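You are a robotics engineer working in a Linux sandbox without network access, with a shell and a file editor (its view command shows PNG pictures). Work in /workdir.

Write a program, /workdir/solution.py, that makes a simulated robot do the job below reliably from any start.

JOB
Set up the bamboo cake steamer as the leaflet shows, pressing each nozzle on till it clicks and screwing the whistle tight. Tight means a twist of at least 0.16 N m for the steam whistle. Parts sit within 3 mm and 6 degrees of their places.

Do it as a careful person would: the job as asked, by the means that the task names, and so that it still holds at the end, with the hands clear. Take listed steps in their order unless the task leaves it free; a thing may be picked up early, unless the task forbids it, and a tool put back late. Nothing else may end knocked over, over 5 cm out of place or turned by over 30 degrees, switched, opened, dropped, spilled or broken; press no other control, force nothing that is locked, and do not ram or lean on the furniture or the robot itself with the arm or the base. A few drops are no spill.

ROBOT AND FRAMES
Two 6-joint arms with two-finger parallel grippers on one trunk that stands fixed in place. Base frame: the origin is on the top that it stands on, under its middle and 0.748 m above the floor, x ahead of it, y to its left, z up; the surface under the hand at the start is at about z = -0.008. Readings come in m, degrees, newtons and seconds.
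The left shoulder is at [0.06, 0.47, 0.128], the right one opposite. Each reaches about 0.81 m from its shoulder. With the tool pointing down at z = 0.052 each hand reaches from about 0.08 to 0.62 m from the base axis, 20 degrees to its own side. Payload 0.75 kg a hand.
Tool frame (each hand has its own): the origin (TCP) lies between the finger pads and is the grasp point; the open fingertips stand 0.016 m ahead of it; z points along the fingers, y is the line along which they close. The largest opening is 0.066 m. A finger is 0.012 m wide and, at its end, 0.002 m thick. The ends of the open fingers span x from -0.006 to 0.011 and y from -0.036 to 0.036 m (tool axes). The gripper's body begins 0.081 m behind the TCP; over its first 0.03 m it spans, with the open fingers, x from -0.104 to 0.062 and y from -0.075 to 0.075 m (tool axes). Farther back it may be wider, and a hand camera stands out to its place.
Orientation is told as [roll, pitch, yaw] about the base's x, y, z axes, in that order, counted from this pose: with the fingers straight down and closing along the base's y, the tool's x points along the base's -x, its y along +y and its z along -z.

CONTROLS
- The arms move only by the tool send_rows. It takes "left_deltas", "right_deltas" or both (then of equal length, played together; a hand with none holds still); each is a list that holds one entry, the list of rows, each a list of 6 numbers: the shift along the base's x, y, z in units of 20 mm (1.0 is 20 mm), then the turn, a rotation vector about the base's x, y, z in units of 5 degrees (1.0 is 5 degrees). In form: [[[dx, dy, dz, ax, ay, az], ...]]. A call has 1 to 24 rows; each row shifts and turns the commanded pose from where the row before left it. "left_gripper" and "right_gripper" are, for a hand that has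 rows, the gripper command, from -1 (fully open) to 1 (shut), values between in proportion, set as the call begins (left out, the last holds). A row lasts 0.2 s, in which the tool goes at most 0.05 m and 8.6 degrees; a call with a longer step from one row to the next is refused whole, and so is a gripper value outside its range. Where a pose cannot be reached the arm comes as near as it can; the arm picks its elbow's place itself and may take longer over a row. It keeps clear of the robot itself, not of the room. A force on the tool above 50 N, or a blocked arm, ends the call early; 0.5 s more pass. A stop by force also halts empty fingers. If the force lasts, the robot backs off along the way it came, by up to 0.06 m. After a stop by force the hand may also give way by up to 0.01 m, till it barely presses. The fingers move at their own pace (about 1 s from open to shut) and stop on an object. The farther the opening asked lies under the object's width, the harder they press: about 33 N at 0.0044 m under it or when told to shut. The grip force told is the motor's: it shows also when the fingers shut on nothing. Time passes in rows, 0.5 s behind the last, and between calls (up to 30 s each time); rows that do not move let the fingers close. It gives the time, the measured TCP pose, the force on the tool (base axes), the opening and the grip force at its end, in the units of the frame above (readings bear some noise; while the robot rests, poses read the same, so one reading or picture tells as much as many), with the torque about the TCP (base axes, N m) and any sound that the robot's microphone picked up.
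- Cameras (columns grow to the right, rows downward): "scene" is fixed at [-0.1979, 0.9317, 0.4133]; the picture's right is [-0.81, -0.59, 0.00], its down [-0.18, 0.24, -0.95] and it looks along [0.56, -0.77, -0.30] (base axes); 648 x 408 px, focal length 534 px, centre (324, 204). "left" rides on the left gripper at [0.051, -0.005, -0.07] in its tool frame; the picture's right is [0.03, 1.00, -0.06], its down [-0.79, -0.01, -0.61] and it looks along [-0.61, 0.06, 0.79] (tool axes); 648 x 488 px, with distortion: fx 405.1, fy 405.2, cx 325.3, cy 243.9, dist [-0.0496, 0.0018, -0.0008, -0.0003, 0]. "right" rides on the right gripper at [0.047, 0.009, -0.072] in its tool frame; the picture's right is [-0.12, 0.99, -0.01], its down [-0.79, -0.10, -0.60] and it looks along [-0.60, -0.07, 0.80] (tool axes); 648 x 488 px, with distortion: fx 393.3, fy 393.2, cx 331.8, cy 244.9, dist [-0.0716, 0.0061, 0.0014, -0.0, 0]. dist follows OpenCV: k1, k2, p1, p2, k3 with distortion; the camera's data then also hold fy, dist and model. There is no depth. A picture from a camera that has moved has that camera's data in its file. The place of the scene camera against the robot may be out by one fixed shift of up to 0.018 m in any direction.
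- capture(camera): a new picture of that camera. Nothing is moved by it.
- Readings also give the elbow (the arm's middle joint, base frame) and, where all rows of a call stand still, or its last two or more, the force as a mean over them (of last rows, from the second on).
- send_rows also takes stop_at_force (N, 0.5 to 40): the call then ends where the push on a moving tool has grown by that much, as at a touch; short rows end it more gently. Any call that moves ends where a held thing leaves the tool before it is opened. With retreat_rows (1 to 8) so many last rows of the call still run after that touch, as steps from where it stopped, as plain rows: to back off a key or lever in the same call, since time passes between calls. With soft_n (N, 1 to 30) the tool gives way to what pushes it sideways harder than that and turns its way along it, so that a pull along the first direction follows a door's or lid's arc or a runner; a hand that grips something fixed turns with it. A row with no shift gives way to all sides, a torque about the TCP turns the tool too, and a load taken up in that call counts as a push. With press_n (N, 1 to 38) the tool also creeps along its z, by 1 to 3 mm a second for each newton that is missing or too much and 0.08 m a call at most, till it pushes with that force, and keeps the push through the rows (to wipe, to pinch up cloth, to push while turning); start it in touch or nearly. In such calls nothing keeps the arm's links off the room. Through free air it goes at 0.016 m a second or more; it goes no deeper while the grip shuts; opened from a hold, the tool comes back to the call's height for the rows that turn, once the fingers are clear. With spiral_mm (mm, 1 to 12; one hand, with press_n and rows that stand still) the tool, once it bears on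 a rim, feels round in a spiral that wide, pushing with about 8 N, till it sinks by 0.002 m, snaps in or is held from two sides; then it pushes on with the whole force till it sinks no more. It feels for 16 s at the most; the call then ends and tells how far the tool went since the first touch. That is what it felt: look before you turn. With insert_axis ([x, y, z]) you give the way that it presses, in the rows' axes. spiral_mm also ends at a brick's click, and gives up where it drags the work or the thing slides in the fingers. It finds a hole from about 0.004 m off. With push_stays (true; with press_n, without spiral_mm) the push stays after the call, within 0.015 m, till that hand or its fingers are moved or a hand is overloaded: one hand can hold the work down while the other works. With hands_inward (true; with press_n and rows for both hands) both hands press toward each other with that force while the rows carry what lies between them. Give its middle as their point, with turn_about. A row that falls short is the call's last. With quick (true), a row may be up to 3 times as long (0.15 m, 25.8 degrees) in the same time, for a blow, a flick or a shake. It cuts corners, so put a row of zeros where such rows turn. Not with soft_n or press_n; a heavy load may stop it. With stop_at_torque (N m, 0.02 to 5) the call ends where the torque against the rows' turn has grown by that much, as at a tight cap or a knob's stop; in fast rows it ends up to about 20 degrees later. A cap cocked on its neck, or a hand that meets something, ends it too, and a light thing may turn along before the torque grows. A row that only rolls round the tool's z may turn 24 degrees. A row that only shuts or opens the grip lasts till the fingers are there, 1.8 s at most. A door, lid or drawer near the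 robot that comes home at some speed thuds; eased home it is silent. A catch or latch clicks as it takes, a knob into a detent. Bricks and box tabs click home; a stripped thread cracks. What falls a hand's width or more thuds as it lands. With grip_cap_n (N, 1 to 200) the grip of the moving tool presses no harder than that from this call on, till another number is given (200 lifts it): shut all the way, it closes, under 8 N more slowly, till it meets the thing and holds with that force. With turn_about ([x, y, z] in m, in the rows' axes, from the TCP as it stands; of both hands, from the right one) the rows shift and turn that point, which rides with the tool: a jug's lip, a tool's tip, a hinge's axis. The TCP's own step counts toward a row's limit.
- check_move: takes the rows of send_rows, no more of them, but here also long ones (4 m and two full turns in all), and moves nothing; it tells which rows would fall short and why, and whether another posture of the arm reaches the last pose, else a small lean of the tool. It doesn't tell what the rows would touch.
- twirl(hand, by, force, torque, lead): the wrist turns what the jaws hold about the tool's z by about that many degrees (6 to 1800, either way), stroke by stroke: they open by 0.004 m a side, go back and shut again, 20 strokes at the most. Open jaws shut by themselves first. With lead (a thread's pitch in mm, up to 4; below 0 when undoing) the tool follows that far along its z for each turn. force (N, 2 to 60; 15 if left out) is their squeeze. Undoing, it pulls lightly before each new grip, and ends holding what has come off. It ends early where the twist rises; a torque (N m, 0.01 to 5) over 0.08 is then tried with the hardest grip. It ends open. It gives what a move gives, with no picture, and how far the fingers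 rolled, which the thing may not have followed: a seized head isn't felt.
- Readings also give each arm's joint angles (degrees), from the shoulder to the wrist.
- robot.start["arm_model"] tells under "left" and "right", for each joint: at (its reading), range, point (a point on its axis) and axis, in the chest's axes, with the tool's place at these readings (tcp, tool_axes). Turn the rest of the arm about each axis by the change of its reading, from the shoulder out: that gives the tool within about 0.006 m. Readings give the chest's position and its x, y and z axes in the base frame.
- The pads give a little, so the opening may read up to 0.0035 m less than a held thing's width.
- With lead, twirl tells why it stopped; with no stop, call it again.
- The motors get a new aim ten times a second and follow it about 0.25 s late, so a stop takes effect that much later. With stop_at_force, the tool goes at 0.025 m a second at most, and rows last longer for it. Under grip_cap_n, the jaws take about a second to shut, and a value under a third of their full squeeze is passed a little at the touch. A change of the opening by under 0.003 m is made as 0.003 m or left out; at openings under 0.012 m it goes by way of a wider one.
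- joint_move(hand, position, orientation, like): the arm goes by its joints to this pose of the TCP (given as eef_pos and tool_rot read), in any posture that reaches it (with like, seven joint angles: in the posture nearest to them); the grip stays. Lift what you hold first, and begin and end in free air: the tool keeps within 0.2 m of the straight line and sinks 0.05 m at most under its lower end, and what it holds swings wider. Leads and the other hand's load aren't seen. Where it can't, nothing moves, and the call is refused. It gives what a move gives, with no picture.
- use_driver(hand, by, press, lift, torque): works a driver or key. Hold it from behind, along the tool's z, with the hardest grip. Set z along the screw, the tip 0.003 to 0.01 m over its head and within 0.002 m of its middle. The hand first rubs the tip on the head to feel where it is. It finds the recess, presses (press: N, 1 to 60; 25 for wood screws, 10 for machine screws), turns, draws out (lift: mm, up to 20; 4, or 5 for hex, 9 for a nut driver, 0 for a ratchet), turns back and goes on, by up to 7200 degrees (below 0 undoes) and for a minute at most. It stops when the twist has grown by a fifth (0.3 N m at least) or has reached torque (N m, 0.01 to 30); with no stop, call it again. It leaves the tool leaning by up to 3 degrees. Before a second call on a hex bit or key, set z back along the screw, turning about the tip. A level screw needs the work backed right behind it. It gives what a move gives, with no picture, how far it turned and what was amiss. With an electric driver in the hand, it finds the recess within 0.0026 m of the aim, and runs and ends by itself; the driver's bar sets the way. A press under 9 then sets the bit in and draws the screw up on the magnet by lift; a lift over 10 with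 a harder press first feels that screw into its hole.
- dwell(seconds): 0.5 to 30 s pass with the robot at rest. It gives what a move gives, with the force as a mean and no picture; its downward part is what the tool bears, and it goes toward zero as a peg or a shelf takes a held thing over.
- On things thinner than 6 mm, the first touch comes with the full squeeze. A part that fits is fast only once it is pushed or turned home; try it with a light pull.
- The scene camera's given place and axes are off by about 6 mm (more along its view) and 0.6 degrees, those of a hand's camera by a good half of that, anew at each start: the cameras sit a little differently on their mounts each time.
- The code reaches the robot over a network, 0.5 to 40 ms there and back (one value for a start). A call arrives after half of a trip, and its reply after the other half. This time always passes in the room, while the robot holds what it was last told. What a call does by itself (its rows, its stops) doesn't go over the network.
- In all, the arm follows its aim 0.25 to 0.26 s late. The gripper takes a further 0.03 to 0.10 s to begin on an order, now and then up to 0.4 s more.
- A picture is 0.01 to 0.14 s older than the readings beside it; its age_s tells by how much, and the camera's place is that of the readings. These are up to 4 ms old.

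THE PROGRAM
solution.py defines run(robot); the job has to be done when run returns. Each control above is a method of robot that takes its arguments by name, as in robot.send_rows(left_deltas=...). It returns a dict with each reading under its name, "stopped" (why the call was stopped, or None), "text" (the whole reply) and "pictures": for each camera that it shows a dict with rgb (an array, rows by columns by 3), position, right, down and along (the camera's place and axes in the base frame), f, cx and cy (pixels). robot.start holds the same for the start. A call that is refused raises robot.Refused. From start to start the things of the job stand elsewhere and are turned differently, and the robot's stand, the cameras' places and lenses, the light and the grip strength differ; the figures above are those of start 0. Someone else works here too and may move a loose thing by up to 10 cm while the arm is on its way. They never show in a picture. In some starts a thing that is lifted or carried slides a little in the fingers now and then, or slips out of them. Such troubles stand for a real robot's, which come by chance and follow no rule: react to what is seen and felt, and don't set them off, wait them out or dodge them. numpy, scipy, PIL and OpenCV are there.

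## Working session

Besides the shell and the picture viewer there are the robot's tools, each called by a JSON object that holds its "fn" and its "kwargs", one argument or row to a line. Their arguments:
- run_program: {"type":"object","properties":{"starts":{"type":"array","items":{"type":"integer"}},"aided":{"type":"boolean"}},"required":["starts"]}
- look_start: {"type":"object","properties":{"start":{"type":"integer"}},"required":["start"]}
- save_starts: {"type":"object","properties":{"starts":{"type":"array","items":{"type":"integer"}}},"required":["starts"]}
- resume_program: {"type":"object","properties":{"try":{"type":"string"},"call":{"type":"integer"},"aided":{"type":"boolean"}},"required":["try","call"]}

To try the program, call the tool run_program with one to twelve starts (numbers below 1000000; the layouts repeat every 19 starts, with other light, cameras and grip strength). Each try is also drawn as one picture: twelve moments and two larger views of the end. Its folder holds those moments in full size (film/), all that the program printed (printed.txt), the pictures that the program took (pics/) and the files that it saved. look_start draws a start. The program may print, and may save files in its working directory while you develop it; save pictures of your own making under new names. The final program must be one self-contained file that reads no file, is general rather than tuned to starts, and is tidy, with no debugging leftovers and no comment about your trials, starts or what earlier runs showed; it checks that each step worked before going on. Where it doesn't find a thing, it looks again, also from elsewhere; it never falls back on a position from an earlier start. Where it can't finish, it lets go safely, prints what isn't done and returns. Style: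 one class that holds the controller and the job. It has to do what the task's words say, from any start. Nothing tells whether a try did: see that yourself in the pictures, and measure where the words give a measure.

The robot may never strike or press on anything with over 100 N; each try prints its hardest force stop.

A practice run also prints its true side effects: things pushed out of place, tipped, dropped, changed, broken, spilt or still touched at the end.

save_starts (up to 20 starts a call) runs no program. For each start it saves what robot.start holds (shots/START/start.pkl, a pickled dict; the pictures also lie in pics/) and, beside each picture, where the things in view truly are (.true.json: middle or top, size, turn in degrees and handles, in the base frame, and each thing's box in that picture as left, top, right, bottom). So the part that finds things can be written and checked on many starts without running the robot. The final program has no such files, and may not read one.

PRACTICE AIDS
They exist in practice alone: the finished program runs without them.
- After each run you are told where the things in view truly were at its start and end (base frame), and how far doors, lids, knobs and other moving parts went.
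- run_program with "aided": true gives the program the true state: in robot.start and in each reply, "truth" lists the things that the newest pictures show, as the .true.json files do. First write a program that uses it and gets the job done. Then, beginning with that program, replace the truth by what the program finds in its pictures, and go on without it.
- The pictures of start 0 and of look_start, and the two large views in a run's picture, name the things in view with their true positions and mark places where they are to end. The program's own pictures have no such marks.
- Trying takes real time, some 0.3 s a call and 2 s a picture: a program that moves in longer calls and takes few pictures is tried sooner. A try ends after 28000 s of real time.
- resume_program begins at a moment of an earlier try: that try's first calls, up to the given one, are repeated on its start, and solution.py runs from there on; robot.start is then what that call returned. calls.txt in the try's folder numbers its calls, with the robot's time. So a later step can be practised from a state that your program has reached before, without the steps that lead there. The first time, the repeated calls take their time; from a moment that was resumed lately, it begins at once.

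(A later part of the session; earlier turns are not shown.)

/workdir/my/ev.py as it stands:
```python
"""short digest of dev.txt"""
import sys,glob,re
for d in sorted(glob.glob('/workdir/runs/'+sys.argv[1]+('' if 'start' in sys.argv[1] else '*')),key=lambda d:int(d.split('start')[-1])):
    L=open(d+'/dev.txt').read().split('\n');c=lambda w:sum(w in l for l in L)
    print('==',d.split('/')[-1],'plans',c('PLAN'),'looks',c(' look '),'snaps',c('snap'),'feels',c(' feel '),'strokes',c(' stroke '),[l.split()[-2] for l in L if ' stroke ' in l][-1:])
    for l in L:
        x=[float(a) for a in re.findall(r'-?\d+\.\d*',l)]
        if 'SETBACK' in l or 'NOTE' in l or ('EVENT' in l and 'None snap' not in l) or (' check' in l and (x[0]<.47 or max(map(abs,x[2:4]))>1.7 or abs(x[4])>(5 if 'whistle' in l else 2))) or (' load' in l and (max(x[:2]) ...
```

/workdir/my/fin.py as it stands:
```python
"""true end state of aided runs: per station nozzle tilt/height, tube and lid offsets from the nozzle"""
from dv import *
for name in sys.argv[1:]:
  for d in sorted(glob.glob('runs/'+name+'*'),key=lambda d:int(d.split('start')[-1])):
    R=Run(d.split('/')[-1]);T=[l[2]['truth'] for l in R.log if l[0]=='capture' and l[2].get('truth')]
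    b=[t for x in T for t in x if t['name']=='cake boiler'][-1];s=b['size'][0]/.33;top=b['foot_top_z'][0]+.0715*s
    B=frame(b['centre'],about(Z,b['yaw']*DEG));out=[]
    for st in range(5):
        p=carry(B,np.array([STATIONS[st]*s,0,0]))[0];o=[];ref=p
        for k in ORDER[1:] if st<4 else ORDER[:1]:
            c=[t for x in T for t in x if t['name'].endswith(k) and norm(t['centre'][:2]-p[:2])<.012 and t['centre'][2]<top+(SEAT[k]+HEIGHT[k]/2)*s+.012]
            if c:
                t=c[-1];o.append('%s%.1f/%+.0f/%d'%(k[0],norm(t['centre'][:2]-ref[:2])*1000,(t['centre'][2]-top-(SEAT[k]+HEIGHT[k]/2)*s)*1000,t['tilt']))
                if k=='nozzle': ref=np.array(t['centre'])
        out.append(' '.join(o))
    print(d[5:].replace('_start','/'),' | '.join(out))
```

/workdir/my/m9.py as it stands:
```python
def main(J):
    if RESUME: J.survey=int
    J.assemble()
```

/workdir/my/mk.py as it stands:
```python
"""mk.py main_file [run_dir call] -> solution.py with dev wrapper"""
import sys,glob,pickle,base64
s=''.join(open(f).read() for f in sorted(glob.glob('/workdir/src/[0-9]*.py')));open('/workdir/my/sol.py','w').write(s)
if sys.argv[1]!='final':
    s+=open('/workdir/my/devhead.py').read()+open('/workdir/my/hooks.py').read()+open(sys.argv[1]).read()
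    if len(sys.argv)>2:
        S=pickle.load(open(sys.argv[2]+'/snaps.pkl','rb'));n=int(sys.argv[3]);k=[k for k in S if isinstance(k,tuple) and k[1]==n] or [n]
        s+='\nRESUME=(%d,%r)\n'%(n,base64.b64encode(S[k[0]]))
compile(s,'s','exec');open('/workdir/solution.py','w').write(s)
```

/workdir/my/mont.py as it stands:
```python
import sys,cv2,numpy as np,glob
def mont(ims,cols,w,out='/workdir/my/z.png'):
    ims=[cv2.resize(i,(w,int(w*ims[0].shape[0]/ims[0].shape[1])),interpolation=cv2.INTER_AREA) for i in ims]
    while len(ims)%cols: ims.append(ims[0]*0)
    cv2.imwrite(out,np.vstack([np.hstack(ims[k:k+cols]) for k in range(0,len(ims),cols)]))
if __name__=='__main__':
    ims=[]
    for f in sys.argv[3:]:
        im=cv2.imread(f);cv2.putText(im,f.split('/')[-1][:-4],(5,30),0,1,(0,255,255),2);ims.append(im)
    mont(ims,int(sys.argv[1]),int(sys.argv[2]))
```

```bash
cd /workdir; python my/ev.py 035 | cut -c1-130; python my/t21.py 035 | head -2; python my/fin.py 035
```

```text
== 035_start127 plans 22 looks 69 snaps 4 feels 2 strokes 5 ['240']
[260] EVENT stopped in row 8 (right hand): the held thing left the tool; the commanded pose is now the measured one None
[263] SETBACK the nozzle slipped out of the fingers
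[274] SETBACK the nozzle isn't where it was
[309] EVENT stopped in row 16 (right hand): the held thing left the tool; the commanded pose is now the measured one thud
[312] SETBACK the nozzle slipped out of the fingers
== 035_start128 plans 21 looks 68 snaps 4 feels 0 strokes 5 ['240']
[355] SETBACK the nozzle isn't where it was
== 035_start129 plans 19 looks 64 snaps 4 feels 0 strokes 6 ['240']
[563] check strainer NOTE m0.32 q0.36 [-0.4 0.4 0.1 -0.3 -0.2 0. ]
[658] check lid ok m0.73 q0.83 [ 0.6 1.8 0.2 -0.2 0. 0. ]
== 035_start130 plans 18 looks 60 snaps 4 feels 3 strokes 4 ['240']
== 035_start131 plans 25 looks 80 snaps 4 feels 0 strokes 5 ['240']
[276] SETBACK the nozzle isn't where it was
[703] load m0.43 0.56 [-2.9 -0.1 -0.8 0. -0.2 -0. ] w 13.5/14.6 tilt 5
[713] check lid ok m0.65 q0.68 [-2. -1.1 1.5 0.1 -0.1 -0. ]
== 035_start132 plans 18 looks 60 snaps 4 feels 2 strokes 6 ['240']
24 no snap 1
force before snap [ 0.  12.8 22.9 23.6 26.8 27.3] drift [-0.6 -0.2 -0.   0.   0.2  0.5  1. ] final [-0.7 -0.6 -0.2 -0.   0.2  0.4  0.5]
035/127 n0.4/+1/0 t0.0/-0/0 s1.0/-0/0 l1.0/+0/0 | n0.3/+1/0 t0.0/-0/0 s1.4/-0/0 l1.0/+0/0 | n0.2/+1/0 t0.0/-0/0 s0.0/-0/0 l0.0/+0/0 | n0.6/+1/0 t1.0/-0/0 s2.0/-0/0 l2.0/+0/0 | w0.5/-0/0
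035/128 n0.1/+1/0 t1.4/+0/0 s1.0/+0/0 l2.2/+0/0 | n0.9/+1/0 t1.0/+0/0 s2.0/+0/0 l1.0/+0/0 | n0.8/+1/0 t1.0/+0/0 s0.0/+0/0 l1.0/+0/0 | n1.0/+1/0 t1.0/+0/0 s1.0/+0/0 l1.0/+0/0 | w1.3/-0/0
035/129 n1.1/+1/0 t1.0/+1/0 s1.0/+0/0 l1.4/+0/0 | n0.6/+1/0 t1.0/+1/0 s0.0/+0/0 l1.4/+0/0 | n0.7/+1/0 t0.0/+1/0 s1.0/+0/0 l1.0/+0/0 | n0.1/+1/0 t0.0/+1/0 s1.0/+0/0 l1.0/+0/0 | w0.6/-0/0
035/130 n0.3/+1/0 t1.0/+1/0 s1.0/+1/0 l1.0/+1/0 | n0.3/+1/0 t1.0/+1/0 s2.0/+1/0 l1.0/+1/0 | n0.4/+1/0 t1.0/+1/0 s1.4/+1/0 l1.4/+1/0 | t0.5/+1/0 s0.9/+1/0 l0.6/+1/0 | 
035/131 n1.6/+0/0 t0.0/+0/0 s0.0/-0/0 l1.4/-1/0 | n1.0/+0/0 t1.0/+0/0 s0.0/-0/0 l1.0/-1/0 | n0.4/+0/0 t1.4/+0/0 s0.0/-0/0 l0.0/-1/0 | n0.7/+0/0 t1.0/+0/0 s0.0/-0/0 l2.0/-1/0 | w0.3/-1/0
035/132 n0.6/-1/0 t1.0/-0/0 s1.0/-0/0 l1.4/-1/0 | n0.8/-1/0 t0.0/-0/0 s1.0/-0/0 l1.0/-1/0 | n0.5/-1/0 t1.0/-0/0 s1.0/-0/0 l0.0/-1/0 | n1.0/-1/0 t1.0/-0/0 s2.2/-0/0 l1.0/-1/0 | 
```

{"fn": "save_starts", "kwargs": {
  "starts": [0,38,95,114,209,1007,5016,100016,500004,999989]
}}

```text
shots/0: start.pkl, pics/000_scene.true.json, pics/000_right.true.json, pics/000_left.true.json
shots/38: start.pkl, pics/000_scene.true.json, pics/000_right.true.json, pics/000_left.true.json
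shots/95: start.pkl, pics/000_scene.true.json, pics/000_right.true.json, pics/000_left.true.json
shots/114: start.pkl, pics/000_scene.true.json, pics/000_right.true.json, pics/000_left.true.json
shots/209: start.pkl, pics/000_scene.true.json, pics/000_right.true.json, pics/000_left.true.json
shots/1007: start.pkl, pics/000_scene.true.json, pics/000_right.true.json, pics/000_left.true.json
shots/5016: start.pkl, pics/000_scene.true.json, pics/000_right.true.json, pics/000_left.true.json
shots/100016: start.pkl, pics/000_scene.true.json, pics/000_right.true.json, pics/000_left.true.json
shots/500004: start.pkl, pics/000_scene.true.json, pics/000_right.true.json, pics/000_left.true.json
shots/999989: start.pkl, pics/000_scene.true.json, pics/000_right.true.json, pics/000_left.true.json
```

```bash
cd /workdir; python - <<'EOF'
import json,glob
for s in [0,38,95,114,209,1007,5016,100016,500004,999989]:
    T=[]
    for f in glob.glob('shots/%d/**/*.true.json'%s,recursive=True):
        d=json.load(open(f));T+=d if isinstance(d,list) else d.get('things',[])
    g=lambda n:sorted({tuple(round(x,3) for x in (t.get('centre') or t.get('middle') or t.get('top'))[:2]) for t in T if t['name']==n})
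    print(s,s%19,g('cake boiler'),g('bamboo tube')[:3],g('steam whistle'))
EOF
```

```text
0 0 [(0.419, -0.066)] [(0.228, 0.316), (0.325, 0.199), (0.335, 0.511)] []
38 0 [(0.419, -0.066)] [(0.325, 0.199), (0.335, 0.511), (0.463, 0.398)] [(0.403, -0.342)]
95 0 [(0.419, -0.066)] [(0.229, 0.316), (0.325, 0.199), (0.335, 0.511)] []
114 0 [(0.419, -0.066)] [(0.229, 0.316), (0.325, 0.199), (0.335, 0.511)] []
209 0 [(0.419, -0.066)] [(0.228, 0.316), (0.325, 0.199), (0.335, 0.511)] []
1007 0 [(0.419, -0.066)] [(0.228, 0.316), (0.325, 0.199), (0.335, 0.511)] []
5016 0 [(0.419, -0.066)] [(0.229, 0.316), (0.325, 0.199), (0.335, 0.511)] []
100016 0 [(0.419, -0.066)] [(0.228, 0.316), (0.325, 0.199), (0.335, 0.511)] []
500004 0 [(0.419, -0.066)] [(0.229, 0.316), (0.325, 0.199), (0.335, 0.511)] []
999989 0 [(0.419, -0.066)] [(0.228, 0.316), (0.325, 0.199), (0.335, 0.511)] []
```

{"fn": "save_starts", "kwargs": {
  "starts": [300,301,302,303,304,305,306,307,308,309,310,311,312,313,314,315,316,317,318,319]
}}

```text
shots/300: start.pkl, pics/000_scene.true.json, pics/000_right.true.json, pics/000_left.true.json
shots/301: start.pkl, pics/000_scene.true.json, pics/000_right.true.json, pics/000_left.true.json
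shots/302: start.pkl, pics/000_scene.true.json, pics/000_right.true.json, pics/000_left.true.json
shots/303: start.pkl, pics/000_scene.true.json, pics/000_right.true.json, pics/000_left.true.json
shots/304: start.pkl, pics/000_scene.true.json, pics/000_right.true.json, pics/000_left.true.json
shots/305: start.pkl, pics/000_scene.true.json, pics/000_right.true.json, pics/000_left.true.json
shots/306: start.pkl, pics/000_scene.true.json, pics/000_right.true.json, pics/000_left.true.json
shots/307: start.pkl, pics/000_scene.true.json, pics/000_right.true.json, pics/000_left.true.json
shots/308: start.pkl, pics/000_scene.true.json, pics/000_right.true.json, pics/000_left.true.json
shots/309: start.pkl, pics/000_scene.true.json, pics/000_right.true.json, pics/000_left.true.json
shots/310: start.pkl, pics/000_scene.true.json, pics/000_right.true.json, pics/000_left.true.json
shots/311: start.pkl, pics/000_scene.true.json, pics/000_right.true.json, pics/000_left.true.json
shots/312: start.pkl, pics/000_scene.true.json, pics/000_right.true.json, pics/000_left.true.json
shots/313: start.pkl, pics/000_scene.true.json, pics/000_right.true.json, pics/000_left.true.json
shots/314: start.pkl, pics/000_scene.true.json, pics/000_right.true.json, pics/000_left.true.json
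shots/315: start.pkl, pics/000_scene.true.json, pics/000_right.true.json, pics/000_left.true.json
shots/316: start.pkl, pics/000_scene.true.json, pics/000_right.true.json, pics/000_left.true.json
shots/317: start.pkl, pics/000_scene.true.json, pics/000_right.true.json, pics/000_left.true.json
shots/318: start.pkl, pics/000_scene.true.json, pics/000_right.true.json, pics/000_left.true.json
shots/319: start.pkl, pics/000_scene.true.json, pics/000_right.true.json, pics/000_left.true.json
```

{"fn": "save_starts", "kwargs": {
  "starts": [320,321,322,323,324,325,326,327,328,329,330,331,332,333,334,335,336,337,338,339]
}}

```text
shots/320: start.pkl, pics/000_scene.true.json, pics/000_right.true.json, pics/000_left.true.json
shots/321: start.pkl, pics/000_scene.true.json, pics/000_right.true.json, pics/000_left.true.json
shots/322: start.pkl, pics/000_scene.true.json, pics/000_right.true.json, pics/000_left.true.json
shots/323: start.pkl, pics/000_scene.true.json, pics/000_right.true.json, pics/000_left.true.json
shots/324: start.pkl, pics/000_scene.true.json, pics/000_right.true.json, pics/000_left.true.json
shots/325: start.pkl, pics/000_scene.true.json, pics/000_right.true.json, pics/000_left.true.json
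shots/326: start.pkl, pics/000_scene.true.json, pics/000_right.true.json, pics/000_left.true.json
shots/327: start.pkl, pics/000_scene.true.json, pics/000_right.true.json, pics/000_left.true.json
shots/328: start.pkl, pics/000_scene.true.json, pics/000_right.true.json, pics/000_left.true.json
shots/329: start.pkl, pics/000_scene.true.json, pics/000_right.true.json, pics/000_left.true.json
shots/330: start.pkl, pics/000_scene.true.json, pics/000_right.true.json, pics/000_left.true.json
shots/331: start.pkl, pics/000_scene.true.json, pics/000_right.true.json, pics/000_left.true.json
shots/332: start.pkl, pics/000_scene.true.json, pics/000_right.true.json, pics/000_left.true.json
shots/333: start.pkl, pics/000_scene.true.json, pics/000_right.true.json, pics/000_left.true.json
shots/334: start.pkl, pics/000_scene.true.json, pics/000_right.true.json, pics/000_left.true.json
shots/335: start.pkl, pics/000_scene.true.json, pics/000_right.true.json, pics/000_left.true.json
shots/336: start.pkl, pics/000_scene.true.json, pics/000_right.true.json, pics/000_left.true.json
shots/337: start.pkl, pics/000_scene.true.json, pics/000_right.true.json, pics/000_left.true.json
shots/338: start.pkl, pics/000_scene.true.json, pics/000_right.true.json, pics/000_left.true.json
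shots/339: start.pkl, pics/000_scene.true.json, pics/000_right.true.json, pics/000_left.true.json
```

{"fn": "save_starts", "kwargs": {
  "starts": [340,341,342,343,344,345,346,347,348,349,350,351,352,353,354,355,356,357,358,359]
}}

```text
shots/340: start.pkl, pics/000_scene.true.json, pics/000_right.true.json, pics/000_left.true.json
shots/341: start.pkl, pics/000_scene.true.json, pics/000_right.true.json, pics/000_left.true.json
shots/342: start.pkl, pics/000_scene.true.json, pics/000_right.true.json, pics/000_left.true.json
shots/343: start.pkl, pics/000_scene.true.json, pics/000_right.true.json, pics/000_left.true.json
shots/344: start.pkl, pics/000_scene.true.json, pics/000_right.true.json, pics/000_left.true.json
shots/345: start.pkl, pics/000_scene.true.json, pics/000_right.true.json, pics/000_left.true.json
shots/346: start.pkl, pics/000_scene.true.json, pics/000_right.true.json, pics/000_left.true.json
shots/347: start.pkl, pics/000_scene.true.json, pics/000_right.true.json, pics/000_left.true.json
shots/348: start.pkl, pics/000_scene.true.json, pics/000_right.true.json, pics/000_left.true.json
shots/349: start.pkl, pics/000_scene.true.json, pics/000_right.true.json, pics/000_left.true.json
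shots/350: start.pkl, pics/000_scene.true.json, pics/000_right.true.json, pics/000_left.true.json
shots/351: start.pkl, pics/000_scene.true.json, pics/000_right.true.json, pics/000_left.true.json
shots/352: start.pkl, pics/000_scene.true.json, pics/000_right.true.json, pics/000_left.true.json
shots/353: start.pkl, pics/000_scene.true.json, pics/000_right.true.json, pics/000_left.true.json
shots/354: start.pkl, pics/000_scene.true.json, pics/000_right.true.json, pics/000_left.true.json
shots/355: start.pkl, pics/000_scene.true.json, pics/000_right.true.json, pics/000_left.true.json
shots/356: start.pkl, pics/000_scene.true.json, pics/000_right.true.json, pics/000_left.true.json
shots/357: start.pkl, pics/000_scene.true.json, pics/000_right.true.json, pics/000_left.true.json
shots/358: start.pkl, pics/000_scene.true.json, pics/000_right.true.json, pics/000_left.true.json
shots/359: start.pkl, pics/000_scene.true.json, pics/000_right.true.json, pics/000_left.true.json
```

{"fn": "save_starts", "kwargs": {
  "starts": [360,361,362,363,364,365,366,367,368,369,370,371,372,373,374,375,376,377,378,379]
}}

```text
shots/360: start.pkl, pics/000_scene.true.json, pics/000_right.true.json, pics/000_left.true.json
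shots/361: start.pkl, pics/000_scene.true.json, pics/000_right.true.json, pics/000_left.true.json
shots/362: start.pkl, pics/000_scene.true.json, pics/000_right.true.json, pics/000_left.true.json
shots/363: start.pkl, pics/000_scene.true.json, pics/000_right.true.json, pics/000_left.true.json
shots/364: start.pkl, pics/000_scene.true.json, pics/000_right.true.json, pics/000_left.true.json
shots/365: start.pkl, pics/000_scene.true.json, pics/000_right.true.json, pics/000_left.true.json
shots/366: start.pkl, pics/000_scene.true.json, pics/000_right.true.json, pics/000_left.true.json
shots/367: start.pkl, pics/000_scene.true.json, pics/000_right.true.json, pics/000_left.true.json
shots/368: start.pkl, pics/000_scene.true.json, pics/000_right.true.json, pics/000_left.true.json
shots/369: start.pkl, pics/000_scene.true.json, pics/000_right.true.json, pics/000_left.true.json
shots/370: start.pkl, pics/000_scene.true.json, pics/000_right.true.json, pics/000_left.true.json
shots/371: start.pkl, pics/000_scene.true.json, pics/000_right.true.json, pics/000_left.true.json
shots/372: start.pkl, pics/000_scene.true.json, pics/000_right.true.json, pics/000_left.true.json
shots/373: start.pkl, pics/000_scene.true.json, pics/000_right.true.json, pics/000_left.true.json
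shots/374: start.pkl, pics/000_scene.true.json, pics/000_right.true.json, pics/000_left.true.json
shots/375: start.pkl, pics/000_scene.true.json, pics/000_right.true.json, pics/000_left.true.json
shots/376: start.pkl, pics/000_scene.true.json, pics/000_right.true.json, pics/000_left.true.json
shots/377: start.pkl, pics/000_scene.true.json, pics/000_right.true.json, pics/000_left.true.json
shots/378: start.pkl, pics/000_scene.true.json, pics/000_right.true.json, pics/000_left.true.json
shots/379: start.pkl, pics/000_scene.true.json, pics/000_right.true.json, pics/000_left.true.json
```

```bash
cd /workdir; cat > my/t22.py <<'EOF'
from dv import *
ims=[]
for s in range(300,380):
    im=cv2.resize(cv2.imread('shots/%d/pics/000_right.png'%s),(200,150),interpolation=cv2.INTER_AREA);cv2.putText(im,str(s),(2,145),0,.6,(0,255,255),2);ims.append(im)
mont(ims,10,180)
EOF
python my/t22.py
```

```text
(no output)
```

View /workdir/my/z.png

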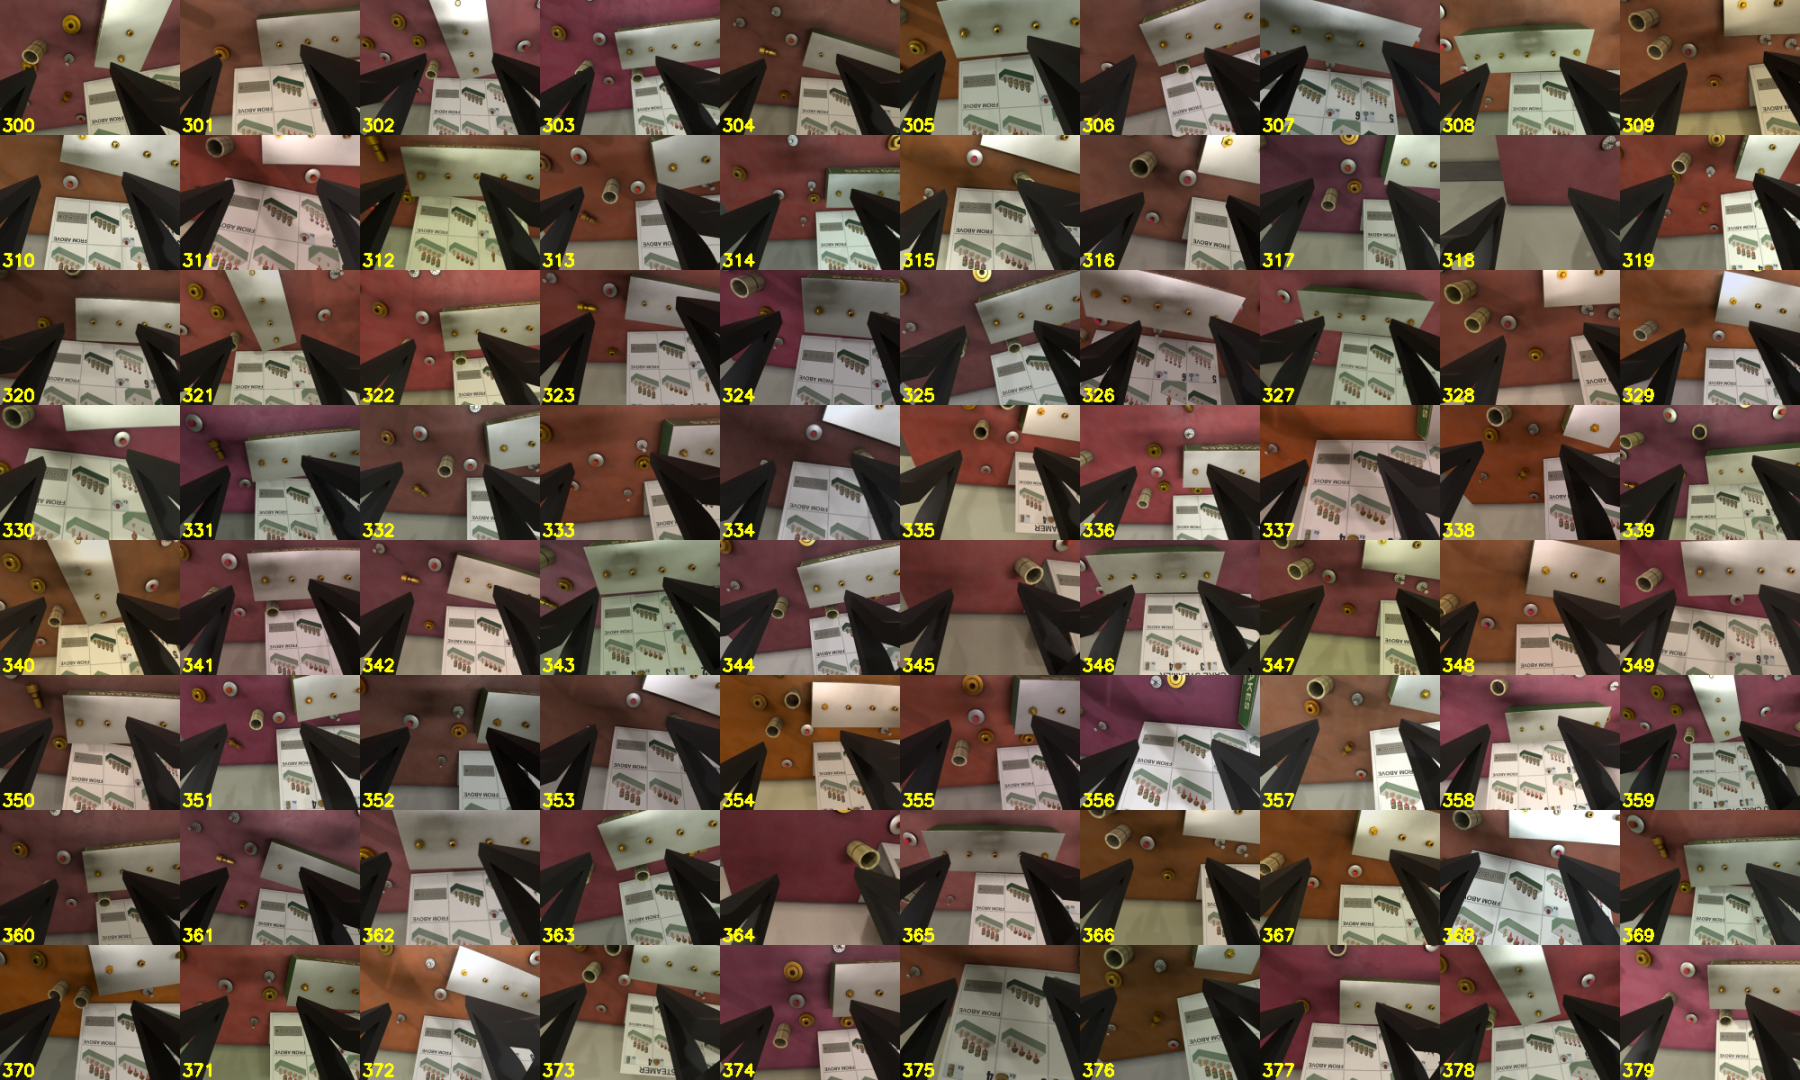

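```bash
cd /workdir; ls; ls my | head -100; wc -l src/*; python my/mk.py my/m9.py; wc -l solution.py
```

```text
my
pics
runs
shots
solution.py
src
start0
all.pkl
bo.py
build.sh
cache
cal_1.pkl
cal_100.pkl
cal_101.pkl
cal_102.pkl
cal_104.pkl
cal_109.pkl
cal_110.pkl
cal_112.pkl
cal_12.pkl
cal_4.pkl
cal_8.pkl
cal_95.pkl
cal_96.pkl
cal_97.pkl
cal_98.pkl
cal_99.pkl
col.py
devhead.py
dv.py
e1.py
e10.py
e11.py
e12.py
e2.py
e3.py
e4.py
e5.py
e6.py
e7.py
e8.py
e9.py
ed.py
ev.py
fin.py
fing.py
flex.pkl
flex2.pkl
fr.py
fr2.py
fr3.py
fr4.py
fr5.pkl
fr5.py
fr6.py
hooks.py
hy.py
hy2.py
id1.pkl
id1.py
id12.pkl
id2.py
id3.py
id4.pkl
id4.py
id5.py
id8.pkl
kin.py
kn.py
lay.png
load.py
m1.py
m10.py
m11.py
m2.py
m3.py
m4.py
m5.py
m6.py
m7.py
m8.py
m9.py
mk.py
mont.py
nz.py
nz2.py
pics.sh
plot.py
prof.py
prof2.py
rp.py
scenes0.png
scenes12.png
scenes16.png
scenes4.png
scenes8.png
shape.py
sol.py
sol_old.py
src_a
src_b
src_c
src_d
src_e
src_f
src_g
src_h
   165 src/1_geometry.py
   182 src/2_shapes.py
   256 src/3_vision.py
   474 src/4_map.py
   230 src/5_motion.py
    85 src/6_plan.py
   469 src/7_job.py
  1861 total
1940 solution.py
```

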